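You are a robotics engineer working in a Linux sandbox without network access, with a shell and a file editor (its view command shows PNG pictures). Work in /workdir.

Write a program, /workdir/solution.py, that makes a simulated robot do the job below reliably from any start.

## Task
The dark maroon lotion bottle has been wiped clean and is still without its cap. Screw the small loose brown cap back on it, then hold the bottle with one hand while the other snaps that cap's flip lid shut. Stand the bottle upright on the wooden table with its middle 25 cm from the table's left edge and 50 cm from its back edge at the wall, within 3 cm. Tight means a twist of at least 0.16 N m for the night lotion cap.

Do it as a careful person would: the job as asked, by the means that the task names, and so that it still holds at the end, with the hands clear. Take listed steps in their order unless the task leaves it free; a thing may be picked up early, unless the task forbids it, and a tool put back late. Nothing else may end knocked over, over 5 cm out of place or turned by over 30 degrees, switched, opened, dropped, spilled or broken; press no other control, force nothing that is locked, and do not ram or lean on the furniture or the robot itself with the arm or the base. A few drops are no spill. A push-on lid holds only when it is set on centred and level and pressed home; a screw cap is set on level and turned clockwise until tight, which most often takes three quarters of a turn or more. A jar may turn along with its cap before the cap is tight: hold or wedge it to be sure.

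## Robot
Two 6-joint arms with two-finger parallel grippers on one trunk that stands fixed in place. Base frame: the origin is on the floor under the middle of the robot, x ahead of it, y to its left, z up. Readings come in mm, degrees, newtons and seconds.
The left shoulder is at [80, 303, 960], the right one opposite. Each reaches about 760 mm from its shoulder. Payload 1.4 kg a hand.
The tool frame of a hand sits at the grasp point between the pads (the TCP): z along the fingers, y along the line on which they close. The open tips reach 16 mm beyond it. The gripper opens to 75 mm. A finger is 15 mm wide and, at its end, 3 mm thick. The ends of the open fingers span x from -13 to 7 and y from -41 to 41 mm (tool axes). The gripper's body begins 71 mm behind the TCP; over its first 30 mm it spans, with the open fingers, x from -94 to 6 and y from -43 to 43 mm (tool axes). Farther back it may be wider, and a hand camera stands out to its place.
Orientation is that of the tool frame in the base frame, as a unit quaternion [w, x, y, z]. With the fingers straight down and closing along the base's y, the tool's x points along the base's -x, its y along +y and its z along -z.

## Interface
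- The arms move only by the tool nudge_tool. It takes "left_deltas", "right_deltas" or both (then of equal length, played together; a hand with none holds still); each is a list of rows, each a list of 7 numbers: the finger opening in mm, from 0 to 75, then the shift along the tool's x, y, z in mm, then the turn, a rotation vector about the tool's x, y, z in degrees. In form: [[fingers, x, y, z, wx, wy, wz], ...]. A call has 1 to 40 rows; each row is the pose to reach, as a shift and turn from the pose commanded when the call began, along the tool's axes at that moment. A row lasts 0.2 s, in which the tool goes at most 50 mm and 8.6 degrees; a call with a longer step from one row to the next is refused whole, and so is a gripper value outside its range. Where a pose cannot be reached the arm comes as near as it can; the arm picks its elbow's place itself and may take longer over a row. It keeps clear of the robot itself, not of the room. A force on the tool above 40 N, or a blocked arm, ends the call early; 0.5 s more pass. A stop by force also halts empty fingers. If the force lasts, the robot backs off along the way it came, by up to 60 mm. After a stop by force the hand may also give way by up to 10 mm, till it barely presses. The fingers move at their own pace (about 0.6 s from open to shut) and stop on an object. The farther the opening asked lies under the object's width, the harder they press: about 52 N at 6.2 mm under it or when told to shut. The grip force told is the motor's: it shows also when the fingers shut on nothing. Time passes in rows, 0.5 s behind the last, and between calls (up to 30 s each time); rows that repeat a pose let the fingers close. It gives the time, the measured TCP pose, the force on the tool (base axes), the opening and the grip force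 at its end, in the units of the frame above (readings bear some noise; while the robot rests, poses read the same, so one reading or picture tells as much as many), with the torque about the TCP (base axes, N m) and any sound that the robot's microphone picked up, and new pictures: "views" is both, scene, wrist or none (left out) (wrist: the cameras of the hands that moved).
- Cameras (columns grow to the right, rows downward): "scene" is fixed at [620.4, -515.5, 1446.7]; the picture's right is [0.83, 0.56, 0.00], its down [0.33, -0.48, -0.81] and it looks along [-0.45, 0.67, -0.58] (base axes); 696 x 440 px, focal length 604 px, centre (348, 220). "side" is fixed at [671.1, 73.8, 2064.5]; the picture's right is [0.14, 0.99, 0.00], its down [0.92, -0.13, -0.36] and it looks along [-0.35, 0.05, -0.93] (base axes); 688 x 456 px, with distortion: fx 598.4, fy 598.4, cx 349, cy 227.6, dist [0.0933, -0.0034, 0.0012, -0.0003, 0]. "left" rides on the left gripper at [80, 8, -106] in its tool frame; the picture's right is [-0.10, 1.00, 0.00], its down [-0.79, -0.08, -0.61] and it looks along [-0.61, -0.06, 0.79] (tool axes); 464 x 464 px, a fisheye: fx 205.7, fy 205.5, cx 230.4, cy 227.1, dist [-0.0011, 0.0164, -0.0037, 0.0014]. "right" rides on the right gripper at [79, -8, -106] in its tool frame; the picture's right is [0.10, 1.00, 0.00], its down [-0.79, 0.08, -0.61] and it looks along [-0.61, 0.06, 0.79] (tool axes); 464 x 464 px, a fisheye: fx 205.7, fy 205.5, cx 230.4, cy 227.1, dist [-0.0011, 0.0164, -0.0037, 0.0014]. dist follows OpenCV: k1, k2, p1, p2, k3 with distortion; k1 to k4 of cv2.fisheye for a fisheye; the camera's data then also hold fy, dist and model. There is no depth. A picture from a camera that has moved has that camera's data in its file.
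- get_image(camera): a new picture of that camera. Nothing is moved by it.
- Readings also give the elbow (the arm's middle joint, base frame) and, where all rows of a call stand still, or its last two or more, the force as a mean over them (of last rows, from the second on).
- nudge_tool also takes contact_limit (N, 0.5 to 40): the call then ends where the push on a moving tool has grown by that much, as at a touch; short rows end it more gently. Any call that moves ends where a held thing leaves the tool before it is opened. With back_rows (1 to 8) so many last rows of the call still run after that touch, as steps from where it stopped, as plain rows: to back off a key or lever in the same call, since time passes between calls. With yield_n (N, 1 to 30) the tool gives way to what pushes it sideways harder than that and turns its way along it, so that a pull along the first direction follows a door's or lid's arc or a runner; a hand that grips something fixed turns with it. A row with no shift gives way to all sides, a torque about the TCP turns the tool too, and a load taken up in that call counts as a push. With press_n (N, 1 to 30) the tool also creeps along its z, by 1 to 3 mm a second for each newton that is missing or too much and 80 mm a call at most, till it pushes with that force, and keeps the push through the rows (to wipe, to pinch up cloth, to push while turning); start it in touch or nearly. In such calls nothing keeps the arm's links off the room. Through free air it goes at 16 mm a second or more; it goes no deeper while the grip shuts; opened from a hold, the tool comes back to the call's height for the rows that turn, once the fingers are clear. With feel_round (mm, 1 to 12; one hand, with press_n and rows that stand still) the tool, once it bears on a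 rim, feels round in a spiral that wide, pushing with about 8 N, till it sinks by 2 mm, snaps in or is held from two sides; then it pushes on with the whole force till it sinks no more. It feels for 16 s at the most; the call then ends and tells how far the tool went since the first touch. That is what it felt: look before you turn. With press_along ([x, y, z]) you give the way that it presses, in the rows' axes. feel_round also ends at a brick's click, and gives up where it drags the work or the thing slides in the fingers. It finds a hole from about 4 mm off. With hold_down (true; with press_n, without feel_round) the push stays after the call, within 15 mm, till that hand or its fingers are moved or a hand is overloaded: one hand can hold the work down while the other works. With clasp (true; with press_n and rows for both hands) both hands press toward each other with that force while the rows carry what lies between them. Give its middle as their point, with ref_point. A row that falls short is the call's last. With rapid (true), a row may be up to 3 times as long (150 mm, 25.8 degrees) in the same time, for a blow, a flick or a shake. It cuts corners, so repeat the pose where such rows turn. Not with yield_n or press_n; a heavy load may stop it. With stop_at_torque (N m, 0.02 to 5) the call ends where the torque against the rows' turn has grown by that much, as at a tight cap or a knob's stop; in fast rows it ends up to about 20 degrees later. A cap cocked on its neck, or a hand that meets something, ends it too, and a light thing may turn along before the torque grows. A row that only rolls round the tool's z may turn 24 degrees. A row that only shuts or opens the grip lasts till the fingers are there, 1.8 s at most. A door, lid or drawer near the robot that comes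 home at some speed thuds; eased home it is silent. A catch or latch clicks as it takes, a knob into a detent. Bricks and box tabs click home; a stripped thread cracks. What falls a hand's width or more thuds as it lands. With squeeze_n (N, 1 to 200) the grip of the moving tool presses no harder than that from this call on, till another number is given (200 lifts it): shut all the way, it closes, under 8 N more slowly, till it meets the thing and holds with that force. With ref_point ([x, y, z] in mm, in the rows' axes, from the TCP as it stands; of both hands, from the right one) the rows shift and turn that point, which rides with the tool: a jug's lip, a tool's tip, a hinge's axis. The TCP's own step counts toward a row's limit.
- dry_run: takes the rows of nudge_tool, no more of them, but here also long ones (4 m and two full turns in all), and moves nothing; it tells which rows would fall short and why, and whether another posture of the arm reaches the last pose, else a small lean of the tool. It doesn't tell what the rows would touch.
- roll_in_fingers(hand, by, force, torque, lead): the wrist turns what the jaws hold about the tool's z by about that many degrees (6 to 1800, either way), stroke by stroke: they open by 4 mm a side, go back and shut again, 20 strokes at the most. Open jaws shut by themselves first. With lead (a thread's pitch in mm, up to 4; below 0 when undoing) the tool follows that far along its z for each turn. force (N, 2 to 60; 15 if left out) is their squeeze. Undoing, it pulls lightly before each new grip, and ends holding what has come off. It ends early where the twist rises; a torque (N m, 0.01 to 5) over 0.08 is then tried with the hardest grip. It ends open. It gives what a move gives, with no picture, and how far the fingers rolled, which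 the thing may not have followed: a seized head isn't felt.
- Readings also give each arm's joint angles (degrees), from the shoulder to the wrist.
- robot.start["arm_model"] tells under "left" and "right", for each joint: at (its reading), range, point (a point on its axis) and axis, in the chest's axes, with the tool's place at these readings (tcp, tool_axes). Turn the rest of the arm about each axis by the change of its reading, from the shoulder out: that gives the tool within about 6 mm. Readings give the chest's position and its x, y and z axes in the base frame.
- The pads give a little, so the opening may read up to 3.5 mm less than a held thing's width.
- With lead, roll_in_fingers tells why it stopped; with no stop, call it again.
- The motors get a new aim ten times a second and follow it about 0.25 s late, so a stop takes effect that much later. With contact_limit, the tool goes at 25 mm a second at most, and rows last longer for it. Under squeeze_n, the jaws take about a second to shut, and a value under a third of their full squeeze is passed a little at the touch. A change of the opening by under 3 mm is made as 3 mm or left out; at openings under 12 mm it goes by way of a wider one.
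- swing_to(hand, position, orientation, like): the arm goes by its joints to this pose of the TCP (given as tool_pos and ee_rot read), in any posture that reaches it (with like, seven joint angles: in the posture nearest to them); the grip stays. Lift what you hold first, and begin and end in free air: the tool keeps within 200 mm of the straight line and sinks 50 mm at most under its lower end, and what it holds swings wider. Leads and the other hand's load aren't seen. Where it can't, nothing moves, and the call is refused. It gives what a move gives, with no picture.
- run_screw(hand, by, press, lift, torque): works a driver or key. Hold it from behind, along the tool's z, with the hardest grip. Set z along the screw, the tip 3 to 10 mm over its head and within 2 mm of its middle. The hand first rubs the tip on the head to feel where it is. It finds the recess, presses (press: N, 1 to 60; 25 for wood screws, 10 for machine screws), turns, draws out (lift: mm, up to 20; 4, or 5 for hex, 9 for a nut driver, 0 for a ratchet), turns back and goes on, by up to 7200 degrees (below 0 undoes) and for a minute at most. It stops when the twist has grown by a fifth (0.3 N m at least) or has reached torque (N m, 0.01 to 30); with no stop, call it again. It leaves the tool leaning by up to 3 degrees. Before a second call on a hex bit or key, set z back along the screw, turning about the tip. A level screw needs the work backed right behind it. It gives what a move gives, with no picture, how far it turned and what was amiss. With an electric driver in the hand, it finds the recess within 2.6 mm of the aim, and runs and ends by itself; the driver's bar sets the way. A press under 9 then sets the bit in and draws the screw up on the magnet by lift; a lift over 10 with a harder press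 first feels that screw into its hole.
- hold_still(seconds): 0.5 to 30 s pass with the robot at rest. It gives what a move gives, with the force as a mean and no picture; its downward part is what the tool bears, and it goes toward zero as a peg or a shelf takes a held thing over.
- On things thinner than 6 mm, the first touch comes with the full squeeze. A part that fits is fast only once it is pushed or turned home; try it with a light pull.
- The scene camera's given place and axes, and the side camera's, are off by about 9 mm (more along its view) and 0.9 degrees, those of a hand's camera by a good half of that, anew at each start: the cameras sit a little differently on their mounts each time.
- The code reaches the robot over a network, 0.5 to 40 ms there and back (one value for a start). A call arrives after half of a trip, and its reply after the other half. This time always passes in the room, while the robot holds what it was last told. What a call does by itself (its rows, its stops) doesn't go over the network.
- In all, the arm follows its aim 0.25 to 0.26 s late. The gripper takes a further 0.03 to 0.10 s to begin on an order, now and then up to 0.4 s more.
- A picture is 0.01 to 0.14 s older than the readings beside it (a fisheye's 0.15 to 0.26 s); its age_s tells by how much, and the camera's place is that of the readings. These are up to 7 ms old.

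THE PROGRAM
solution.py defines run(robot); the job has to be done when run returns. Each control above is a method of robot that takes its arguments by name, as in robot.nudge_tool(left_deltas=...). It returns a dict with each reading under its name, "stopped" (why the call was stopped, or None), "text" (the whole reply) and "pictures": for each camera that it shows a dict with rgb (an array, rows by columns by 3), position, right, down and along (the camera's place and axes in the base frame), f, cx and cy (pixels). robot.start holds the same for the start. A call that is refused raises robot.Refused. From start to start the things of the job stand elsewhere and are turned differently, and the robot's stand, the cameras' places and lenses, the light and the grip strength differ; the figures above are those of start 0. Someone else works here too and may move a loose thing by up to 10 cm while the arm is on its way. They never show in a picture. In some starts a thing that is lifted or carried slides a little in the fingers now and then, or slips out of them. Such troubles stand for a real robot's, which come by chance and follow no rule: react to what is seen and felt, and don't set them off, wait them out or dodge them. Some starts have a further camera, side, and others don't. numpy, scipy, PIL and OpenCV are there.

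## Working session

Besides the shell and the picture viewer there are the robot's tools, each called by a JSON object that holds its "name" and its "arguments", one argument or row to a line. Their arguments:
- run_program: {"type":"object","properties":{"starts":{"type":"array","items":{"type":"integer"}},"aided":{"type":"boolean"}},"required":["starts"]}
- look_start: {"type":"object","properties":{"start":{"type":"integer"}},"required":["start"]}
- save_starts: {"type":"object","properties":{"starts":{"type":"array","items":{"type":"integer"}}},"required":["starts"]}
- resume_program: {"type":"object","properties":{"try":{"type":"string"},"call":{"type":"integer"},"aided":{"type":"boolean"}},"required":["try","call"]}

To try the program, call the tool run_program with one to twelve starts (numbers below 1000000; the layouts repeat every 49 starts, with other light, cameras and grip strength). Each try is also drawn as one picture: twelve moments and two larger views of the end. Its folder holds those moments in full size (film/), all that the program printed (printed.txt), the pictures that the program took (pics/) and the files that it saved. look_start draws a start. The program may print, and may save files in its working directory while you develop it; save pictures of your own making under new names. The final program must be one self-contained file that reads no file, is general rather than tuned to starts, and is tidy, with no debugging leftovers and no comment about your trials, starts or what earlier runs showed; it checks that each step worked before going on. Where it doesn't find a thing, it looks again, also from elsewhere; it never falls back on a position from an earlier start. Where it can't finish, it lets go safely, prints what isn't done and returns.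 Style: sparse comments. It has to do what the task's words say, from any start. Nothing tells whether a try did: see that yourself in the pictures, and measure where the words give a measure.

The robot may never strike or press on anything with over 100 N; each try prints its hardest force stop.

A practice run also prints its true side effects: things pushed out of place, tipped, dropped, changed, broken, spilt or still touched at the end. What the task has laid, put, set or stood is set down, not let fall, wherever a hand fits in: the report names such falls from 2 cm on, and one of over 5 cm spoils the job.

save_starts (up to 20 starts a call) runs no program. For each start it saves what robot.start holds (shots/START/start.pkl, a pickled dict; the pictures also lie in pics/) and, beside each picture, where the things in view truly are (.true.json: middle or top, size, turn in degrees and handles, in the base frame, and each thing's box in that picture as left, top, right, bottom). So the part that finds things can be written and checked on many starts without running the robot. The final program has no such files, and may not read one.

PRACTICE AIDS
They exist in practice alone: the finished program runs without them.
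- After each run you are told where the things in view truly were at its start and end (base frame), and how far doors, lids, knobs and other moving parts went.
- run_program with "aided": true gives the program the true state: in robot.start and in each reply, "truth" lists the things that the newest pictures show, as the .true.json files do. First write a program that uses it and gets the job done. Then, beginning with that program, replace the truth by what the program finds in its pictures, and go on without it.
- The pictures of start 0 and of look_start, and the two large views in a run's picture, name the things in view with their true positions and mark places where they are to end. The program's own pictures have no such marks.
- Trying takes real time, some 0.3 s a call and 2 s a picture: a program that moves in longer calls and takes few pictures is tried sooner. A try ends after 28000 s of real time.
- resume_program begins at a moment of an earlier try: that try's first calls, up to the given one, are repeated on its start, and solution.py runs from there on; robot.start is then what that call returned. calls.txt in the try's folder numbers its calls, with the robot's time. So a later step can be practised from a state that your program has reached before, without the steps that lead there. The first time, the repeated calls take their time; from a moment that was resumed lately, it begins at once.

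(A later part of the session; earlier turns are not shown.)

```bash
cd /workdir; cat src/a_geom.py src/b_arm.py src/c_rig.py
```

```text
"""Screw the loose cap on the maroon lotion bottle, snap its lid shut and stand the bottle in its place.

Lengths are in mm, angles in degrees, poses are 4x4 matrices.
"""
from collections import namedtuple
from functools import lru_cache

import cv2
import numpy as np
from scipy import fft, linalg, ndimage, spatial
from scipy.spatial.transform import Rotation

RAD = np.pi / 180
UP = np.array([0., 0., 1.])
HANDS = ('left', 'right')


def unit(v):
    v = np.asarray(v, float)
    return v / np.linalg.norm(v, axis=-1, keepdims=True)


def wrap(angle, period=360):
    return (angle + period / 2) % period - period / 2


def heading(azimuth):
    return np.array([np.cos(azimuth * RAD), np.sin(azimuth * RAD), 0.])


def azimuth_of(v):
    return np.arctan2(v[1], v[0]) / RAD


def rotation(vector):
    return cv2.Rodrigues(np.asarray(vector, float) * RAD)[0]


def rotation_vector(matrix):
    return Rotation.from_matrix(matrix[:3, :3]).as_rotvec() / RAD


def frame(position=(0, 0, 0), axes=np.eye(3)):
    pose = np.eye(4)
    pose[:3, :3], pose[:3, 3] = axes, position
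    return pose


def frame_from_axes(position, axes):
    u, _, v = np.linalg.svd(np.array(axes, float).T)
    return frame(position, u @ v)


def inverse(pose):
    return frame(-pose[:3, :3].T @ pose[:3, 3], pose[:3, :3].T)


def carry(pose, points):
    return np.asarray(points, float) @ pose[:3, :3].T + pose[:3, 3]


def displaced(pose, step):
    return frame(pose[:3, 3] + step[:3], rotation(step[3:]) @ pose[:3, :3])


def difference(to, start):
    return np.r_[to[:3, 3] - start[:3, 3], rotation_vector(to[:3, :3] @ start[:3, :3].T)]


def shifted(pose, shift):
    return frame(pose[:3, 3] + shift, pose[:3, :3])


def raised(pose, height):
    return shifted(pose, height * UP)


def turned(pose, point, vector):
    return frame(point, rotation(vector)) @ shifted(pose, -np.asarray(point))


def upright(position, azimuth):
    return frame(position, rotation(azimuth * UP))


def hand_pose(position, azimuth, pitch, camera_up=False):
    """The fingers point along the azimuth, pitch below level, and close on a level line."""
    z = heading(azimuth) * np.cos(pitch * RAD) - UP * np.sin(pitch * RAD)
    y = heading(azimuth + (-90 if camera_up else 90))
    return frame(position, np.column_stack([np.cross(y, z), y, z]))


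def between(start, end, count):
    step = difference(end, start)
    return [displaced(start, step * k / count) for k in range(1, count + 1)]


def through(poses, pace=20, turn=6):
    """Poses at short steps along straight lines from each pose to the next."""
    steps = [difference(end, start) for start, end in zip(poses, poses[1:])]
    return [pose for start, end, step in zip(poses, poses[1:], steps)
            for pose in between(start, end, int(max(np.linalg.norm(step[:3]) / pace, np.linalg.norm(step[3:]) / turn)) + 1)]


class Failure(Exception):
    """A step did not work; the message tells what is wrong."""


# ---------------------------------------------------------------- arms

JOINTS = [0, 1, 3, 4, 5, 6]
FRICTION_LAG = np.array([.25, .75, .45, .3, .25, .35])
# Spread of the six joints' angles, of the camera's mount and of the arm's stand (shifts, then turns).
CONSTANT_ERROR = np.r_[[1.2, 1.8, 1.8, 2.5, 1.5, 1.5], [1.5, 1.5, 2, .4, .4, .4], [5, 5, 3, .2, .2, .5]]
SMOOTH_ERROR = np.r_[[.15, .3, .3, .4, .3, .3], [.7] * 3, [.1] * 3, [0] * 6]
CHANCE_ERROR = np.r_[[.15, .07, .07, .12, .15, .25], [.3] * 3, [.05] * 3, [0] * 6]


def box(xs, ys, zs):
    return np.array([(x, y, z) for x in xs for y in ys for z in zs], float)


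def tube(start, end, radius, count=12):
    start, end = np.array(start, float), np.array(end, float)
    across = np.linalg.svd((end - start)[None])[2][1:]
    angles = np.arange(count) * 2 * np.pi / count
    ring = radius * np.column_stack([np.cos(angles), np.sin(angles)]) @ across
    return np.vstack([start + ring, end + ring])


def gripper_parts(opening):
    """Convex pieces of a hand in its tool frame: the fingers' ends and roots, racks, body, motor, camera."""
    end = np.array([(7, 0, 16), (7, 3, 16), (-4, 0, 16), (-4, 3, 16),
                    (6, 0, -17), (6, 12, -17), (-36, 0, -17), (-36, 4, -17)])
    root = np.vstack([end[4:], [(6, 27, -45), (6, 27, -62), (6, 0, -71), (-88, 0, -71), (-88, 6, -71)]])
    fingers = [(part + (0, opening / 2, 0)) * (1, side, 1) for part in (end, root) for side in (-1, 1)]
    rack = box((-30, 7), (-52, 52), (-76, -61))
    return fingers + [rack, box((-94, 6), (-43, 43), (-101, -71)), tube((-44, 0, -101), (-44, 0, -200), 33),
                      box((62, 102), (-26, 26), (-128, -90))]


def filled(parts, pitch):
    """Points throughout convex pieces: their corners, and others about this far apart."""
    shares = np.linspace(0, 1, 7)[:, None, None, None]
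    points = np.vstack([(part[:, None] * shares + part * (1 - shares)).reshape(-1, 3) for part in parts])
    return np.vstack([*parts, points[np.unique(np.round(points / pitch), axis=0, return_index=True)[1]]])


def balls(centres, radius):
    return np.column_stack([centres, np.full(len(centres), radius)])


@lru_cache(None)
def hand_points(opening):
    parts = gripper_parts(opening)
    return filled(parts[:-2] + parts[-1:], 22)


STAND = np.array([(-160., -425., 800.), (165., 425., 862.)])
STAND_FRONT = [box((90, STAND[1, 0] + 5), (y, y + 72), STAND[:, 2]) for y in range(-430, 420, 72)]


class Arm:
    """Kinematics of one arm, and a regression of where its hand truly is against its readings."""

    def __init__(self, name, model, chest):
        self.name = name
        self.at = np.array(model['at'])[JOINTS]
        self.range = np.array(model['range'])[JOINTS]
        self.points = np.array(model['point'])[JOINTS] + chest
        self.axes = unit(np.array(model['axis'])[JOINTS])
        self.tool = frame_from_axes(np.array(model['tcp']) + chest, model['tool_axes'])
        p, a, z = self.points, self.axes, self.tool[:3, 2]
        wrist = p[5] + a[5] * ((p[4] - p[5]) @ a[5])
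        self.wrist = carry(inverse(self.tool), wrist)
        self.base = np.r_[p[0, :2], p[1, 2]]
        self.links = np.linalg.norm([p[1] - self.base, p[2] - p[1], p[3] - p[2], wrist - p[3]], axis=1)
        normal = heading(azimuth_of(wrist - self.base) + 90)
        self.signs = np.sign([a[0, 2], *(a[1:4] @ normal), np.cross(a[4], z) @ normal, a[5] @ z])
        self.zero = self.at - self.signs * self.plain_angles(self.tool)
        self.samples, self.weights = [], None
        self.mount = self.command = self.read = self.q = self.grip = self.force = self.torque = None
        self.opening, self.in_step = 75., False

    def forward(self, q):
        """The tool's pose as it is read, and a point and the axis of each joint."""
        pose, points, axes = np.eye(4), [], []
        for point, axis, angle in zip(self.points, self.axes, q - self.at):
            points.append(carry(pose, point))
            axes.append(pose[:3, :3] @ axis)
            turn = rotation(axis * angle)
            pose = pose @ frame(point - turn @ point, turn)
        return pose @ self.tool, np.array(points), np.array(axes)

    def plain_angles(self, pose):
        offset, upper, lower, drop = self.links
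        wrist = carry(pose, self.wrist) - self.base
        bearing = np.arctan2(wrist[1], wrist[0])
        c, s, (x, y, z) = np.cos(bearing), np.sin(bearing), pose[:3, :3].T
        dip, lean = np.arctan2(z[2], z[0] * c + z[1] * s), z[1] * c - z[0] * s
        r = np.hypot(wrist[0], wrist[1]) - offset - drop * np.cos(dip)
        h = wrist[2] - drop * np.sin(dip)
        bend = (upper ** 2 + r * r + h * h - lower ** 2) / (2 * upper * np.hypot(r, h))
        if abs(bend) > 1:
            return None
        first = np.arctan2(h, r) + np.arccos(bend)
        second = np.arctan2(h - upper * np.sin(first), r - upper * np.cos(first))
        roll = np.arctan2(x[1] * c - x[0] * s, y[1] * c - y[0] * s)
        return np.array([bearing, -first, first - second, second - dip, np.arcsin(lean), roll]) / RAD

    def joints(self, pose):
        angles = self.plain_angles(pose)
        if angles is None:
            return None
        middle = self.range.mean(1)
        return middle + wrap(self.signs * angles + self.zero - middle)

    def slack(self, q):
        """Degrees left to the nearest joint's end; the elbow ends where it is nearly straight."""
        return min((q - self.range[:, 0]).min(), (self.range[:, 1] - q).min(), (q[2] - self.zero[2] - 14) / 2)

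    def sources(self, q):
        """The camera's pose as it is read, and how each source of error moves it."""
        pose, points, axes = self.forward(q)
        camera, tool = pose @ self.mount, pose[:3, :3].T
        pivots = np.vstack([points, [camera[:3, 3]] * 3, [self.base] * 3])
        turns = np.vstack([axes, tool, np.eye(3)])
        turns = np.hstack([np.cross(turns, camera[:3, 3] - pivots) * RAD, turns])
        shifts = np.hstack([np.vstack([tool, np.eye(3)]), np.zeros((6, 3))])
        return camera, np.vstack([turns[:6], shifts[:3], turns[6:9], shifts[3:], turns[9:]]).T

    @staticmethod
    def covariance(a, b):
        """Between the camera's errors at two lists of (joint angles, sources, ...)."""
        gap = np.array([s[0] for s in a])[:, None] - np.array([s[0] for s in b])
        near = np.exp(-((gap / [25, 25, 25, 25, 25, 60]) ** 2).sum(-1) / 2)[..., None]
        variance = CONSTANT_ERROR ** 2 + near * SMOOTH_ERROR ** 2
        variance = variance + (np.abs(gap).max(-1, keepdims=True) < 1e-9) * CHANCE_ERROR ** 2
        left = np.array([s[1] for s in a])[:, None] * variance[:, :, None]
        full = left @ np.array([s[1].T for s in b])
        return full.transpose(0, 2, 1, 3).reshape(6 * len(a), 6 * len(b))

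    def gram(self):
        return self.covariance(self.samples, self.samples) + linalg.block_diag(*[s[3] for s in self.samples])

    def learn(self, q, camera, doubt):
        """Take in where the hand's camera was found at these joint angles."""
        read, sources = self.sources(q)
        self.samples.append((q, sources, difference(camera, read), doubt))
        self.weights = np.linalg.solve(self.gram(), np.concatenate([s[2] for s in self.samples]))

    def camera(self, q):
        read, sources = self.sources(q)
        if not self.samples:
            return read
        return displaced(read, self.covariance([(q, sources)], self.samples) @ self.weights)

    def doubt(self, q):
        here = [(q, self.sources(q)[1])]
        doubt = self.covariance(here, here)
        if self.samples:
            shared = self.covariance(here, self.samples)
            doubt = doubt - shared @ np.linalg.solve(self.gram(), shared.T)
        return doubt

    def pose(self, q=None):
        """Where the fingers truly are."""
        return self.camera(self.q if q is None else q) @ inverse(self.mount)

    def solve(self, target, margin=1):
        """Joint angles that truly bring the fingers to the target, or None."""
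        q, aim = self.joints(target), target
        for _ in range(3):
            if q is None:
                return None
            aim = target @ inverse(self.pose(q)) @ aim
            q = self.joints(aim)
        return q if q is not None and self.slack(q) >= margin else None

    def parts(self, q, opening):
        """Convex pieces of the hand, then of the arm, in the room."""
        pose, (_, shoulder, elbow, knuckle, _, _) = self.pose(q), self.forward(q)[1]
        wrist = carry(pose, self.wrist)
        past = unit(wrist - knuckle) * 35
        links = [tube(knuckle - past, wrist + past, 55), tube(elbow, knuckle, 50), tube(shoulder, elbow, 50)]
        return [carry(pose, part) for part in gripper_parts(opening)] + links

    def balls(self, q, opening):
        """The hand and the arm as centres and radii."""
        pose, (_, shoulder, elbow, knuckle, _, _) = self.pose(q), self.forward(q)[1]
        motor, wrist = carry(pose, [(-44, 0, -110), self.wrist])
        links = np.vstack([np.linspace(wrist, knuckle, 3), np.linspace(knuckle, elbow, 7), np.linspace(elbow, shoulder, 5)])
        return np.vstack([balls(carry(pose, hand_points(5 * round(opening / 5))), 0),
                          balls(np.linspace(motor, wrist, 3), 33), balls(links, 44)])

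    def lowest(self, q):
        return carry(self.pose(q), hand_points(75))[:, 2].min()


# ---------------------------------------------------------------- moving

ROW_SHIFT, ROW_TURN, ROWS = 40, 7.5, 40
TRAVEL_HEIGHT = 925


class Rig:
    """Sends motions to the robot and keeps the arms' state up to date."""

    def __init__(self, robot):
        self.robot = robot
        start = robot.start
        self.arms = {hand: Arm(hand, start['arm_model'][hand], np.array(start['chest position'])) for hand in HANDS}
        self.left, self.right = self.arms['left'], self.arms['right']
        self.reply, self.clicks = None, 0
        self.take(start)
        for hand, arm in self.arms.items():
            picture = start['pictures'].get(hand) or robot.get_image(camera=hand)['pictures'][hand]
            arm.command = arm.read
            arm.mount = inverse(arm.read) @ camera_pose(picture)

    def take(self, reply):
        self.reply = reply
        for hand, arm in self.arms.items():
            w, x, y, z = reply[hand + '_ee_rot']
            arm.read = frame(reply[hand + '_tool_pos'], Rotation.from_quat([x, y, z, w]).as_matrix())
            arm.q = np.array(reply[hand + '_joint angles'])[JOINTS]
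            fine = arm.joints(arm.read)
            if fine is not None and np.abs(fine - arm.q).max() < .5:
                arm.q = fine
            arm.grip = reply[hand + '_grip_width']
            arm.force = np.array(reply[hand + '_ft_force'])
            arm.torque = np.array(reply[hand + '_ft_torque'])
        return reply

    def other(self, arm):
        return self.right if arm is self.left else self.left

    def play(self, arm, poses, opening=None, **options):
        """Run through poses given as readings."""
        if opening is not None:
            arm.opening = float(opening)
        dense = through([arm.command, *poses], 48, 8.4)
        for first in range(0, len(dense), ROWS):
            part = dense[first:first + ROWS]
            steps = [inverse(arm.command) @ pose for pose in part]
            rows = [[arm.opening, *step[:3, 3].tolist(), *rotation_vector(step).tolist()] for step in steps]
            reply = self.take(self.robot.nudge_tool(**{arm.name + '_deltas': rows}, **options))
            arm.command = part[-1]
            self.clicks += 'heard: click' in reply['text']
            if reply['stopped'] or 'out of reach' in reply['text']:
                arm.command, arm.in_step = arm.read, False
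                raise Failure('the %s arm was stopped: %s' % (arm.name, reply['stopped'] or 'out of reach'))

    def swing(self, arm, q):
        pose = arm.forward(q)[0]
        x, y, z, w = Rotation.from_matrix(pose[:3, :3]).as_quat().tolist()
        self.take(self.robot.swing_to(hand=arm.name, position=pose[:3, 3].tolist(), orientation=[w, x, y, z],
                                      like=np.insert(q, 2, 0).tolist()))
        arm.command, arm.in_step = pose, True

    def follow(self, arm, path, **options):
        """Run through joint angles, each joint led by what its friction holds it back."""
        poses, last, lead = [], arm.q, np.zeros(6)
        for q in path:
            lead = np.where(np.abs(q - last) > .03, np.sign(q - last), lead)
            poses.append(arm.forward(q + lead * FRICTION_LAG)[0])
            last = q
        self.play(arm, poses + poses[-1:], **options)

    def line(self, arm, *targets, pace=ROW_SHIFT, turn=ROW_TURN, **options):
        path = [arm.solve(pose, -3) for pose in through([arm.pose(), *targets], pace, turn)]
        if any(q is None for q in path):
            raise Failure('the %s hand cannot reach its aim' % arm.name)
        self.follow(arm, path, **options)

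    def settle(self):
        self.take(self.robot.hold_still(seconds=.5))

    def jaws(self, arm, opening, **options):
        self.play(arm, [arm.command] * 3, opening, **options)
        return arm.grip

    def route(self, arm, goal, height=TRAVEL_HEIGHT):
        """Joint angles on a way to the goal that keeps the hand and its load above everything on the table."""
        floor = min(height, arm.lowest(arm.q), arm.lowest(goal)) - 1
        step = difference(arm.pose(goal), arm.pose())
        count = int(max(np.linalg.norm(step[:3]) / ROW_SHIFT, np.abs(goal - arm.q).max() / ROW_TURN)) + 2
        path = []
        for share in np.arange(1, count + 1) / count:
            q = arm.q + (goal - arm.q) * share
            rim = min(height, floor + 400 * min(share, 1 - share) * count / 10)
            while arm.lowest(q) < rim and q[1] > -20:
                q[1] -= 1
            path.append(q)
        return path
```

```bash
cd /workdir; cat src/d_view.py src/e_map.py src/g_fit.py
```

```text
# ---------------------------------------------------------------- pictures

TABLE = 750.


def camera_pose(picture):
    return frame_from_axes(picture['position'], [picture['right'], picture['down'], picture['along']])


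def blur(image, sigma):
    return cv2.GaussianBlur(image, (0, 0), sigma)


def sample(image, pixels, outside=0.):
    pixels = np.clip(pixels, -9, 9999).astype(np.float32)
    flat = pixels.reshape(-1, 2)
    padded = np.vstack([flat, np.zeros((-len(flat) % 512 + 512, 2), np.float32)]).reshape(-1, 512, 2)
    values = cv2.remap(image, padded, None, cv2.INTER_LINEAR, borderValue=outside)
    return values.ravel()[:len(flat)].reshape(pixels.shape[:-1])


class View:
    """A picture with its lens, its pose and what its colours tell."""

    def __init__(self, name, picture):
        self.name, self.rgb = name, np.asarray(picture['rgb'])
        self.pose = self.given = camera_pose(picture)
        self.focal = np.array([picture['f'], picture.get('fy') or picture['f']], float)
        self.centre = np.array([picture['cx'], picture['cy']], float)
        self.fisheye = picture.get('model') == 'fisheye'
        self.dist = np.r_[picture.get('dist', []), np.zeros(5)]
        self.q, self.memo = None, {}
        self.free = np.ones(self.rgb.shape[:2], np.float32)
        if self.fisheye:
            rows, columns = np.indices(self.free.shape)
            self.free[np.hypot(columns - self.centre[0], rows - self.centre[1]) > min(self.free.shape) / 2 - 6] = 0

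    @property
    def position(self):
        return self.pose[:3, 3]

    def project(self, points):
        local = (np.asarray(points, float) - self.position) @ self.pose[:3, :3]
        xy, z, k = local[..., :2], local[..., 2:], self.dist
        if self.fisheye:
            r = np.linalg.norm(xy, axis=-1, keepdims=True) + 1e-9
            t = np.arctan2(r, z)
            t2 = np.minimum(t * t, 2)
            xy = xy / r * t * (1 + t2 * (k[0] + t2 * (k[1] + t2 * (k[2] + t2 * k[3]))))
        else:
            xy = xy / np.maximum(z, 1e-3)
            r2 = np.minimum((xy ** 2).sum(-1, keepdims=True), 1.5)
            skew = 2 * (xy @ k[[3, 2]])[..., None]
            xy = xy * (1 + r2 * (k[0] + r2 * (k[1] + r2 * k[4])) + np.clip(skew, -.1, .1)) + r2 * k[[3, 2]]
        return xy * self.focal + self.centre

    def hide(self, parts):
        """Leave out the pixels that these convex pieces cover."""
        mask = np.zeros(self.free.shape, np.uint8)
        for part in parts:
            if ((part - self.position) @ self.pose[:3, 2]).min() > (-30 if self.fisheye else 50):
                pixels = np.clip(self.project(part), -2000, 3000)
                cv2.fillConvexPoly(mask, cv2.convexHull(np.round(pixels).astype(np.int32)), 1)
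        self.free[cv2.dilate(mask, np.ones((3, 3), np.uint8)) > 0] = 0

    def read_colours(self, usual):
        """Rate each pixel against the wood's colour; returns that colour's hue and saturation."""
        red, green, blue = cv2.split(blur(self.rgb.astype(np.float32), .9))
        chroma = np.maximum(red - blue, 1)
        hue, saturation = (green - blue) / chroma, chroma / (red + 1)
        likely = (hue > .4) & (hue < .66) & (saturation > .55) & (red > 45) & (self.free > 0)
        if likely.sum() > 8000:
            usual = np.median(hue[likely]), np.median(saturation[likely])
        self.tint = (green - blue - usual[0] * (red - blue)) / np.maximum(chroma, 14)
        self.saturation = saturation / usual[1]
        wood = ((np.abs(self.tint) < .075) & (self.saturation > .62) & (red > 30) & (self.free > 0)).astype(np.uint8)
        wood = cv2.morphologyEx(wood, cv2.MORPH_OPEN, np.ones((3, 3), np.uint8))
        self.wood = cv2.morphologyEx(wood, cv2.MORPH_CLOSE, np.ones((3, 3), np.uint8)).astype(np.float32)
        self.inner_wood = cv2.erode(self.wood, np.ones((5, 5), np.uint8), borderValue=0)
        self.light = self.rgb[..., :2].astype(np.float32).sum(-1)
        self.brightness = (red + green) / np.median(self.light[self.wood > 0] if self.wood.any() else self.light + 1)
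        self.contrasts = green, np.maximum(green - blue, 0)
        return usual

    def footprint(self, points):
        """The length on the table that a pixel covers, along the line of sight."""
        ray = points - self.position
        return (ray ** 2).sum(-1) / np.abs(ray[..., 2]) / self.focal[0]


# ---------------------------------------------------------------- the table's grain as a map

MAP_CORNER, MAP_SIZE = np.array([60., -600.]), np.array([1120., 1400.])
FIXED_CAMERA_ERROR = np.array([9, 9, 9, .8, .8, .8])


def table_grid(pitch):
    x, y = np.meshgrid(*[corner + np.arange(0, size, pitch) for corner, size in zip(MAP_CORNER, MAP_SIZE)])
    return np.stack([x, y, np.full_like(x, TABLE)], -1)


def plane_motion(view, points, slopes):
    """How the map's value under a pixel changes as the camera shifts and turns."""
    ray = points - view.position
    normal = np.column_stack([slopes, -(slopes * ray[:, :2]).sum(1) / ray[:, 2]])
    return np.hstack([normal, np.cross(ray, normal) * RAD])


class Mosaic:
    """The grain seen from above, blended from many pictures, for finding where a camera truly was."""

    def __init__(self, pitch):
        self.pitch, self.grid = pitch, table_grid(pitch)
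        self.value = self.weight = self.slopes = None

    def flatten(self, view, reach=500):
        """The view's grain on the table's plane: the window of the map, the grain and its weight."""
        middle = view.position + unit(view.pose[:3, 2]) * (100 if view.fisheye else 500)
        reach = reach if view.fisheye else 2000
        low, high = np.maximum((middle[:2] - MAP_CORNER + [[-reach], [reach]]) / self.pitch, 8 * np.array([[0], [1]]))
        window = np.s_[int(low[1]):int(high[1]), int(low[0]):int(high[0])]
        points = self.grid[window]
        pixels, footprint = view.project(points), view.footprint(points) / self.pitch
        if not hasattr(view, 'log_light'):
            view.log_light = np.log(view.light + 10)
            view.soft_light = blur(view.log_light, 1.6)
        soft = np.clip(2 - 3 * footprint, 0, 1).astype(np.float32)
        light = sample(view.log_light, pixels) * (1 - soft) + sample(view.soft_light, pixels) * soft
        mask = ((sample(view.inner_wood, pixels) > .99) & (footprint < 3.5)).astype(np.float32)
        cover = blur(mask, 5) + 1e-4
        grain = blur(light * mask, 1) / (blur(mask, 1) + 1e-4) - blur(light * mask, 5) / cover
        grain = np.clip(grain, -.15, .15) * mask
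        grain = np.clip(grain / np.sqrt(blur(grain ** 2, 5) / cover + .008 ** 2), -2.5, 2.5)
        return window, grain, (mask * cover / (1 + (footprint / 1.3) ** 3)).astype(np.float32)

    def build(self, views):
        layers = [self.flatten(view) for view in views]
        total, self.weight = np.zeros((2, *self.grid.shape[:2]), np.float32)
        for window, grain, weight in layers:
            total[window] += grain * weight
            self.weight[window] += weight
        self.value = total / (self.weight + 1e-6)
        self.slopes = np.stack(np.gradient(self.value, self.pitch)[::-1], -1)
        self.slopes *= cv2.erode((self.weight > 0).astype(np.uint8), np.ones((3, 3), np.uint8))[..., None]
        return layers

    def search(self, view, turns, span):
        """Try these turns of the camera, each with all shifts within the span, and keep the best match."""
        start, best, steps = view.pose, (0, view.pose), int(span / self.pitch)
        for turn in turns:
            view.pose = displaced(start, np.r_[0, 0, 0, turn])
            window, grain, weight = self.flatten(view, 300)
            trust = np.minimum(self.weight[window] * 3, 1)
            shape = [fft.next_fast_len(n + steps, True) for n in grain.shape]
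            match, overlap = [
                np.roll(fft.irfft2(np.conj(fft.rfft2(a, shape)) * fft.rfft2(b, shape), shape),
                        (steps, steps), (0, 1))[:2 * steps + 1, :2 * steps + 1]
                for a, b in ((grain * weight, self.value[window] * trust), (weight, trust))]
            score = match / np.sqrt(np.maximum(overlap, 0) + 200)
            row, column = np.unravel_index(score.argmax(), score.shape)
            if score.max() > best[0]:
                best = score.max(), shifted(view.pose, np.array([column - steps, row - steps, 0]) * self.pitch)
        view.pose = best[1]

    def align(self, view, expected, doubt, rounds=6, reach=500):
        """Refine the camera's pose; returns how well the grain agrees, and what the picture alone tells."""
        agreement, information = 0, np.zeros((6, 6))
        for _ in range(rounds):
            window, grain, weight = self.flatten(view, reach)
            weight = weight * np.minimum(self.weight[window] * 3, 1)
            used = weight > .02
            if used.sum() < 300:
                return 0, information
            seen, known, weight = grain[used], self.value[window][used], weight[used]
            agreement = (weight * seen) @ known / np.sqrt((weight @ seen ** 2) * (weight @ known ** 2))
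            motion = plane_motion(view, self.grid[window][used], self.slopes[window][used])
            weighted = motion.T * (weight / (1 + (seen - known) ** 2 / 2) / 30)
            information, prior = weighted @ motion, np.linalg.inv(doubt)
            pull = 1.7 * weighted @ (seen - known) - prior @ difference(view.pose, expected)
            step = np.linalg.solve(information + prior, pull)
            view.pose = displaced(view.pose, step)
            if np.abs(step * [1, 1, 1, 5, 5, 5]).max() < .08:
                break
        return agreement, information

    def adjust(self, views, doubt, rounds):
        """Move all cameras at once till their pictures agree; doubt is the covariance of their given poses."""
        prior = np.linalg.inv(doubt)
        for _ in range(rounds):
            layers = self.build(views)
            used = self.weight > .05
            used[::2, 1::2] = used[1::2, ::2] = False
            index = np.cumsum(used).reshape(used.shape) - 1
            shared, total = np.zeros((used.sum(), len(views), 6), np.float32), np.full(used.sum(), 1e-6)
            misfit, own, pull = np.zeros(used.sum()), [], []
            for k, (view, (window, grain, weight)) in enumerate(zip(views, layers)):
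                here = used[window] & (weight > 0)
                rows, error = index[window][here], (grain - self.value[window])[here]
                motion = plane_motion(view, self.grid[window][here], self.slopes[window][here])
                weight = weight[here] / (1 + error ** 2 / 2) / 15
                shared[rows, k] = weighted = motion * weight[:, None]
                total[rows] += weight
                misfit[rows] += weight * error
                own.append(weighted.T @ motion)
                pull.append(weighted.T @ error)
            shared = shared.reshape(len(total), -1).astype(float)
            information = linalg.block_diag(*own) - (shared.T / total) @ shared
            pull = np.concatenate(pull) - shared.T @ (misfit / total)
            errors = np.concatenate([difference(view.pose, view.given) for view in views])
            steps = np.linalg.solve(information + prior, 1.5 * pull - prior @ errors)
            for view, step in zip(views, steps.reshape(-1, 6)):
                view.pose = displaced(view.pose, step)
        self.build(views)


# ---------------------------------------------------------------- outlines

def spaced(line, pixels, spacing=2):
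    """Points along a line at even steps in a picture, with the line's direction at each."""
    run = np.r_[0, np.cumsum(np.linalg.norm(np.diff(pixels, axis=0), axis=1) + 1e-6)]
    place = np.interp(np.arange(spacing / 2, run[-1], spacing), run, np.arange(len(run)))
    ways = np.diff(line, axis=0)[place.astype(int)]
    return line[place.astype(int)] + ways * (place % 1)[:, None], unit(ways)


class Solid:
    """A thing made of convex pieces."""

    def __init__(self, *parts):
        self.parts = parts
        self.corners = np.vstack(parts)
        self.points = filled([part[::max(len(part) // 14, 1)] for part in parts], 12)

    def at(self, pose):
        return [carry(pose, part) for part in self.parts]

    def balls(self, pose):
        return balls(carry(pose, self.points), 2)

    def outline(self, view, pose):
        ahead = unit(carry(pose, self.corners.mean(0)) - view.position)
        right = unit(np.cross(view.pose[:3, 1], ahead))
        basis = np.column_stack([right, np.cross(ahead, right)]) * view.focal[0]

        def flat(points):
            ray = points - view.position
            return ray @ basis / np.maximum(ray @ ahead, 10)[:, None]

        rings = []
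        for part in self.at(pose):
            order = cv2.convexHull(flat(part).astype(np.float32), returnPoints=False).ravel()
            rings.append(part[np.r_[order, order[0]]])
        corners, found = [flat(ring) for ring in rings], []
        for ring, own in zip(rings, corners):
            points, ways = spaced(ring, own)
            bare, pixels = np.ones(len(points), bool), flat(points)
            for other in corners:
                if other is not own:
                    inward = unit(np.diff(other, axis=0) + 1e-9)[:, ::-1] * [-1, 1]
                    bare &= (pixels @ inward.T - (other[:-1] * inward).sum(1)).min(1) < -1
            found.append(np.hstack([points, ways])[bare])
        return np.hsplit(np.vstack(found), 2)


class Fingertips:
    """The edges of both fingers that their own camera sees."""

    EDGE = np.array([(-26, .8, -6), (-16.5, 0, 3.6), (-4.4, -.2, 15.6), (-1.7, -.2, 16.9), (7.9, -.3, 16.3),
                     (6.9, 2.5, 16.3), (6.2, 5.1, 4), (4.7, 8.1, -6), (5, 12.2, -17)])

    def __init__(self, opening):
        self.lines = [((self.EDGE + (0, opening / 2, 0)) * (1, side, 1))[::side] for side in (-1, 1)]

    def outline(self, view, pose):
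        lines = [carry(pose, line) for line in self.lines]
        return np.hsplit(np.vstack([np.hstack(spaced(line, view.project(line), 1.5)) for line in lines]), 2)


def edge_profiles(view, shape, pose, reach):
    """Across each visible point of the outline: how much the picture brightens outward, and how the point moves."""
    points, ways = shape.outline(view, pose)
    pixels = view.project(points)
    seen = sample(view.free, pixels) > .5
    points, ways, pixels = points[seen], ways[seen], pixels[seen]
    outward = unit(view.project(points + .1 * ways) - pixels + 1e-12)[:, ::-1] * [1, -1]
    slopes = ((view.project(points[:, None] + .1 * np.eye(3)) - pixels[:, None]) * outward[:, None]).sum(-1) * 10
    across = pixels[:, None] + outward[:, None] * np.arange(-reach - 1, reach + 2)[:, None]
    rise = 0
    for image in view.contrasts:
        values = sample(image, across)
        rise = np.maximum(rise, (values[:, 2:] - values[:, :-2]) / (ndimage.uniform_filter1d(values, 7)[:, 1:-1] + 14))
    rise = rise * (sample(view.free, across[:, 1:-1]) > .9)
    return rise, np.hstack([slopes, np.cross(points - pose[:3, 3], slopes) * RAD])


def fit(views, shape, expected, spread, scales=(1, .6, .35, .2)):
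    """The pose near the expected one whose outline lies best on edges, how well it does, and on how many points."""
    spread = np.maximum(spread, 1e-3)
    pose, chance = expected, np.random.default_rng(0)

    def profiles(reach):
        return [np.vstack(both) for both in zip(*[edge_profiles(view, shape, pose, reach) for view in views])]

    rise, motion = profiles(3)
    if len(rise) < 12:
        return expected, 0., 0
    for scale in scales:
        sway = np.linalg.norm(motion * spread * scale, axis=1)
        reach = int(np.clip(2.5 * np.percentile(sway, 80), 4, 45))
        rise, motion = profiles(reach)
        if len(rise) < 12:
            return expected, 0., 0
        votes = ndimage.gaussian_filter1d(ndimage.maximum_filter1d(rise / (rise + .25), 1 + 2 * (reach // 14)),
                                          .5 + reach / 16)
        steps, best = np.zeros((1, 6)), np.zeros(6)
        for narrow in (1, .4, .2):
            steps = np.vstack([best, best + chance.normal(size=(160, 6)) * spread * scale * narrow])
            places = np.clip(np.round(steps @ motion.T).astype(int) + reach, 0, 2 * reach)
            cost = (((difference(pose, expected) + steps) / spread) ** 2).sum(1) / 2
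            best = steps[(votes[np.arange(len(votes)), places].sum(1) - cost).argmax()]
        pose = displaced(pose, best)
    offsets = np.arange(-3, 4)
    for width in (2, 1.5, 1.2, 1.2, 1.2):
        rise, motion = profiles(3)
        near = rise ** 2 * np.exp(-(offsets / width) ** 2 / 2)
        gaps, strength = near @ offsets / (near.sum(1) + 1e-9), np.sqrt(near.max(1))
        weighted = motion.T * (strength / (strength + .15)) ** 2 / (1 + gaps ** 2) * 2
        pose = displaced(pose, np.linalg.solve(weighted @ motion + np.diag(spread ** -2),
                                               1.3 * weighted @ gaps - difference(pose, expected) / spread ** 2))
    rise = profiles(3)[0][:, 3]
    return pose, (rise / (rise + .25)).sum() / max(len(rise), 12), len(rise)
```

```bash
cd /workdir; cat src/h_eyes.py src/i_things.py src/j_room.py
```

```text
# ---------------------------------------------------------------- cameras

GOOD_MATCH = .3
MAP_DOUBT = np.diag([.4, .4, .4, .08, .08, .08]) ** 2


class Eyes:
    """Takes pictures and finds where the cameras truly were."""

    def __init__(self, rig):
        self.rig = rig
        self.fixed = {name: None for name in rig.robot.start['pictures'] if name not in HANDS}
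        self.colours, self.keys, self.mounts = {}, [], {hand: [] for hand in HANDS}
        self.coarse, self.fine = Mosaic(4), Mosaic(2)

    def take(self, name):
        view = View(name, self.rig.robot.get_image(camera=name)['pictures'][name])
        own = self.rig.arms.get(name)
        if own:
            if not self.keys:
                self.find_mount(own, view)
            view.q, view.pose = own.q, own.camera(own.q)
            view.hide([carry(own.pose(), part) for part in gripper_parts(own.grip)[:-1]])
        elif self.fixed[name] is not None:
            view.pose = self.fixed[name]
        view.hide(STAND_FRONT)
        for arm in self.rig.arms.values():
            if arm is not own and self.keys:
                view.hide(arm.parts(arm.q, arm.grip))
        self.colours[name] = view.read_colours(self.colours.get(name, (.53, .75)))
        return view

    def find_mount(self, arm, view):
        """Where the camera truly sits on its hand, from where it sees the fingertips."""
        view.pose, view.contrasts = inverse(arm.read) @ view.given, [blur(view.rgb[..., 1].astype(np.float32), .9)]
        tool, quality, _ = fit([view], Fingertips(arm.grip), np.eye(4), np.array([5, 5, 6, .4, .4, .4]))
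        if quality > .48:
            self.mounts[arm.name].append(difference(tool, np.eye(4)))
            arm.mount = inverse(displaced(np.eye(4), np.median(self.mounts[arm.name], 0))) @ view.pose

    def look(self, name):
        """A picture whose pose is matched to the map; a hand's picture also teaches its arm."""
        view, arm = self.take(name), self.rig.arms.get(name)
        if arm:
            expected, doubt = view.pose, arm.doubt(arm.q) + MAP_DOUBT
            if np.sqrt(np.diag(doubt))[3:].max() > .6:
                self.locate(view, doubt)
            else:
                self.coarse.align(view, expected, doubt, 3, 350)
            view.match, information = self.fine.align(view, expected, 4 * doubt, 6, 350)
            error, noise = difference(view.pose, expected), np.linalg.inv(information + 1e-4 * np.eye(6)) + MAP_DOUBT
            view.odd = error @ np.linalg.solve(doubt + noise, error)
            if view.match > GOOD_MATCH and view.odd < 150 * view.match:
                arm.learn(arm.q, view.pose, noise)
            view.pose = arm.camera(arm.q)
        return view

    def joint_doubt(self, views):
        doubt = np.diag(np.tile(FIXED_CAMERA_ERROR ** 2, len(views)))
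        for hand, arm in self.rig.arms.items():
            own = [k for k, view in enumerate(views) if view.name == hand]
            if own:
                known = [(views[k].q, arm.sources(views[k].q)[1]) for k in own]
                rows = (6 * np.array(own)[:, None] + np.arange(6)).ravel()
                doubt[np.ix_(rows, rows)] = arm.covariance(known, known)
        return doubt

    def locate(self, view, doubt):
        """Match a view to the map, with a search as wide as its pose is in doubt."""
        expected, spread = view.pose, np.sqrt(np.diag(doubt))
        for widen in (0, 1):
            view.pose = expected
            axes = [np.arange(-int(2.2 * s / step + .5 + widen), int(2.2 * s / step + .5 + widen) + 1) * step
                    for s, step in zip(spread[3:], (4, 4, 2.5))]
            self.coarse.search(view, box(*axes), 40 + 25 * spread[3:].max() + 30 * widen)
            self.coarse.align(view, expected, 4 * doubt, 4, 200)
            agreement, _ = self.coarse.align(view, expected, 4 * doubt, 6)
            if agreement > GOOD_MATCH + .1:
                return agreement
        view.pose = expected
        return 0

    def teach(self):
        for arm in self.rig.arms.values():
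            arm.samples = []
        for view in self.keys:
            if view.q is None:
                self.fixed[view.name] = view.pose
            else:
                self.rig.arms[view.name].learn(view.q, view.pose, MAP_DOUBT)

    def make_map(self, views):
        """Join the views one by one, the one that overlaps most first, then settle them all together."""
        def overlap(view):
            window, _, weight = self.coarse.flatten(view)
            return (weight * (np.minimum(self.coarse.weight[window], 1) if self.keys else 1)).sum()

        views, self.keys = list(views), []
        while views:
            view = max([v for v in views if v.q is None and not self.keys] or views, key=overlap)
            views.remove(view)
            doubt = np.diag(FIXED_CAMERA_ERROR ** 2)
            if view.q is not None:
                arm = self.rig.arms[view.name]
                view.given, view.pose, doubt = arm.sources(view.q)[0], arm.camera(view.q), arm.doubt(view.q)
            loose = np.diag([6, 6, 4, .5, .5, .5]) ** 2
            view.match = self.locate(view, doubt + loose) if self.keys else 1
            if view.match:
                self.keys.append(view)
                self.coarse.adjust(self.keys, self.joint_doubt(self.keys), 3)
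                self.teach()
        self.fine.adjust(self.keys, self.joint_doubt(self.keys), 6)
        self.coarse.build(self.keys)
        self.teach()


# ---------------------------------------------------------------- the bottle and its cap

def ring(length, width, height, squareness=2, count=28):
    angles = np.arange(count) * 2 * np.pi / count
    circle = np.column_stack([np.cos(angles), np.sin(angles)])
    circle /= np.linalg.norm(circle, squareness, axis=1, keepdims=True)
    return np.column_stack([circle * (length, width), np.full(count, height)])


def disc(radius, foot, top):
    return np.vstack([ring(radius, radius, foot), ring(radius, radius, top)])


def cap_parts(lid_angle):
    """The cap stands on its origin, with the lid's hinge toward x."""
    swing = turned(np.eye(4), (14.3, 0, 19), (0, lid_angle, 0))
    lid = [disc(13.8, 19.8, 24.3), box((-15, -10), (-6.7, 6.7), (22.3, 24.3))]
    return [disc(14.4, 0, 17.8), box((13, 18), (-3, 3), (17, 20))] + [carry(swing, part) for part in lid]


NECK_TOP, CAP_SEAT, LID_OPEN = 130, 121.5, 100
BODY = np.vstack([ring(23.7, 14.3, 0, 2.55), ring(27.3, 16.6, 8, 2.55), ring(27.3, 16.6, 106, 2.55),
                  ring(21.3, 15.8, 116, 2.55), ring(13.8, 12.9, 121, 2.3)])
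BOTTLE = Solid(BODY, disc(10, 115, NECK_TOP))
CAPPED_BOTTLE = Solid(BODY, disc(14.4, CAP_SEAT, CAP_SEAT + 24.3))
CAP = Solid(*cap_parts(LID_OPEN))
CAP_CORE = np.vstack([ring(8, 8, 6, count=6), ring(8, 8, 14, count=6), box((20,), (-6, 0, 6), (28, 37))])
BOTTLE_CORE = box((-10, 10), (-5, 5), (40, 70, 95, 112))


def ramp(values, zero, one):
    return np.clip((values - zero) / (one - zero), 0, 1)


def maroon(view):
    return ramp(view.tint, -.17, -.27) * ramp(view.brightness, .9, .6) - .5 * view.wood * ramp(view.tint, -.06, -.03)


def brown(view):
    return ramp(view.tint, -.04, -.085) * ramp(view.tint, -.26, -.17) - view.wood * ramp(view.tint, -.05, -.025)


class Thing:
    """A loose thing: what it looks like, and where it was last seen."""

    def __init__(self, name, solid, core, colour, symmetry, least):
        self.name, self.solid, self.core, self.colour = name, solid, core, colour
        self.symmetry, self.least = symmetry, least
        self.pose = None

    @property
    def place(self):
        return self.pose[:3, 3]

    @property
    def yaw(self):
        return azimuth_of(self.pose[:3, 0])

    def evidence(self, view):
        if self.colour not in view.memo:
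            view.memo[self.colour] = (self.colour(view) * view.free).astype(np.float32)
        return view.memo[self.colour]

    def showing(self, views, pose):
        """The nearest of the views that have this pose in sight."""
        core = carry(pose, self.core)
        views = [view for view in views if sample(view.free, view.project(core)).mean() > .4]
        return sorted(views, key=lambda view: np.linalg.norm(view.position - pose[:3, 3]) / view.focal[0])[:5]

    def match(self, views, expected, spread, scales=(1, .6, .35, .2)):
        """The pose near the expected one, and a score from its outline and colour that passes 1 where it is real."""
        views = self.showing(views, expected)
        if not views:
            return expected, 0.
        pose, quality, _ = fit(views, self.solid, expected, np.array(spread, float), scales)
        pixels = [view.project(carry(pose, self.core)) for view in views]
        colour = sum(sample(self.evidence(view), px).sum() for view, px in zip(views, pixels))
        colour /= sum(sample(view.free, px).sum() for view, px in zip(views, pixels)) + 1
        return pose, quality / self.least * ramp(colour, 0, .45)

    def search(self, views, region, pitch=4):
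        """The best upright pose anywhere on the region (a mask of the table's grid), and its score."""
        grid = table_grid(pitch)
        places, votes = grid[region], np.full(region.shape, -9.)
        heights = np.percentile(self.core[:, 2], [10, 30, 50, 70 if self.symmetry < 360 else 60])
        votes[region] = sum(sample(self.evidence(view), view.project(places + height * UP))
                            for view in views for height in heights) / len(heights)
        votes = ndimage.gaussian_filter(np.maximum(votes, -1), 1.2)
        peaks = (votes == ndimage.maximum_filter(votes, 9)) & (votes > max(.25, .3 * votes.max()))
        best = None, 0.
        for place in grid[peaks][np.argsort(-votes[peaks])[:5]]:
            tries = [self.match(views, upright(place, yaw), [7, 7, 0, 0, 0, 20], (1, .4))
                     for yaw in range(0, self.symmetry, 45)]
            pose = max(tries, key=lambda found: found[1])[0]
            best = max(best, self.match(views, pose, [4, 4, 0, 0, 0, 15]), key=lambda found: found[1])
            if best[1] > 1.3:
                break
        return best


# ---------------------------------------------------------------- the table and what stands on it

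FROM_LEFT_EDGE, FROM_BACK_EDGE = 250, 500


def wood_share(views, points, outward=None):
    """How surely each point of the table's plane shows wood; nan where no picture tells."""
    total, weight = np.zeros((2, *points.shape[:-1]))
    for view in views:
        pixels = view.project(points)
        trust = (sample(view.free, pixels) > .99) / (2 + view.footprint(points)) ** 2
        if outward is not None:
            trust *= (points - view.position) @ outward > -.15 * (view.position[2] - TABLE)
        total += sample(view.wood, pixels) * trust
        weight += trust
    return np.where(weight > 2e-3, total / (weight + 1e-12), np.nan)


def largest_patch(mask):
    labels = ndimage.label(ndimage.binary_opening(mask, iterations=2))[0]
    return labels == 1 + np.bincount(labels.ravel(), minlength=2)[1:].argmax()


def table_edge(views, azimuth, stretch):
    """The straight edge that faces about this way: its outward normal and its distance from the origin."""
    outward, along = heading(azimuth), heading(azimuth + 90)
    runs, reaches = np.arange(*stretch, 8.), np.arange(-700, 1500, 3.)
    share = wood_share(views, runs[:, None, None] * along + reaches[:, None] * outward + TABLE * UP, outward)
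    wood = largest_patch(share > .5)
    last = np.minimum(len(reaches) - 1 - wood[:, ::-1].argmax(1), len(reaches) - 5)
    ends = wood.any(1) & (share[np.arange(len(runs)), last + 4] < .35)
    runs, reaches = runs[ends], reaches[last[ends]] + 1.5
    if len(runs) < 15:
        raise Failure('an edge of the table is not in sight')
    slopes = np.tan(np.arange(-5, 5.1, .25) * RAD)
    offsets = reaches - slopes[:, None] * runs
    support = np.exp(-((offsets[:, :, None] - offsets[:, None]) / 7) ** 2).sum(-1)
    row, column = np.unravel_index(support.argmax(), support.shape)
    on = np.abs(offsets[row] - offsets[row, column]) < 12
    slope, offset = np.polyfit(runs[on], reaches[on], 1)
    return unit(outward - slope * along), offset / np.hypot(1, slope)


def find_goal(views, mosaic):
    """The grain runs along the table, and its back edge is the long one farther from the robot."""
    slopes = mosaic.slopes[mosaic.weight > .3]
    across = np.r_[np.linalg.eigh(slopes.T @ slopes)[1][:, 1], 0]
    grid = table_grid(8)
    near, far = np.percentile(grid[largest_patch(wood_share(views, grid) > .5)] @ across, [1, 99])
    back = azimuth_of(across * np.sign(near + far))
    left, left_offset = table_edge(views, back + 90, (-1300, 400))
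    back, back_offset = table_edge(views, back, (left_offset - 750, left_offset - 20))
    if abs(left @ back) > .07:
        raise Failure('the edges of the table were not made out')
    return np.r_[np.linalg.solve([left[:2], back[:2]], [left_offset - FROM_LEFT_EDGE, back_offset - FROM_BACK_EDGE]),
                 TABLE]


class Room:
    """What is in the way: the robot's stand, and every spot of the table that shows no bare wood."""

    PITCH, TOP = 8, TABLE + 150

    def __init__(self, views, things):
        grid, wood, seen = table_grid(self.PITCH), 0, 1e-3
        for view in views:
            for thing in things:
                view.hide(thing.solid.at(thing.pose))
            pixels = view.project(grid)
            free = sample(view.free, pixels) > .99
            wood, seen = wood + sample(view.wood, pixels) * free, seen + free
        wood = wood / seen > .3
        for thing in things:
            wood |= np.linalg.norm(grid - thing.place, axis=-1) < 40
        table = np.zeros(wood.shape, np.uint8)
        cv2.fillConvexPoly(table, cv2.convexHull(cv2.findNonZero(largest_patch(wood).astype(np.uint8))), 1)
        taken = ndimage.binary_erosion(table, iterations=3, border_value=1) & ~wood & (grid[..., 0] > STAND[1, 0] + 30)
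        taken = ndimage.binary_opening(taken, np.ones((2, 2)))
        self.bare = ndimage.distance_transform_edt(wood) * self.PITCH
        self.distance = ndimage.distance_transform_edt(~taken) * self.PITCH - 12

    def read(self, chart, points):
        cells = (np.atleast_2d(points)[:, :2] - MAP_CORNER) / self.PITCH
        return ndimage.map_coordinates(chart, cells.T[::-1], order=1, mode='nearest')

    def margin(self, place):
        """How far bare wood reaches round this place."""
        return self.read(self.bare, place)[0]

    def gaps(self, points):
        off_stand = np.linalg.norm(np.maximum(np.maximum(STAND[0] - points, points - STAND[1]), 0), axis=1)
        beside = np.maximum(self.read(self.distance, points), 0)
        return np.minimum(np.hypot(beside, np.maximum(points[:, 2] - self.TOP, 0)), off_stand)
```

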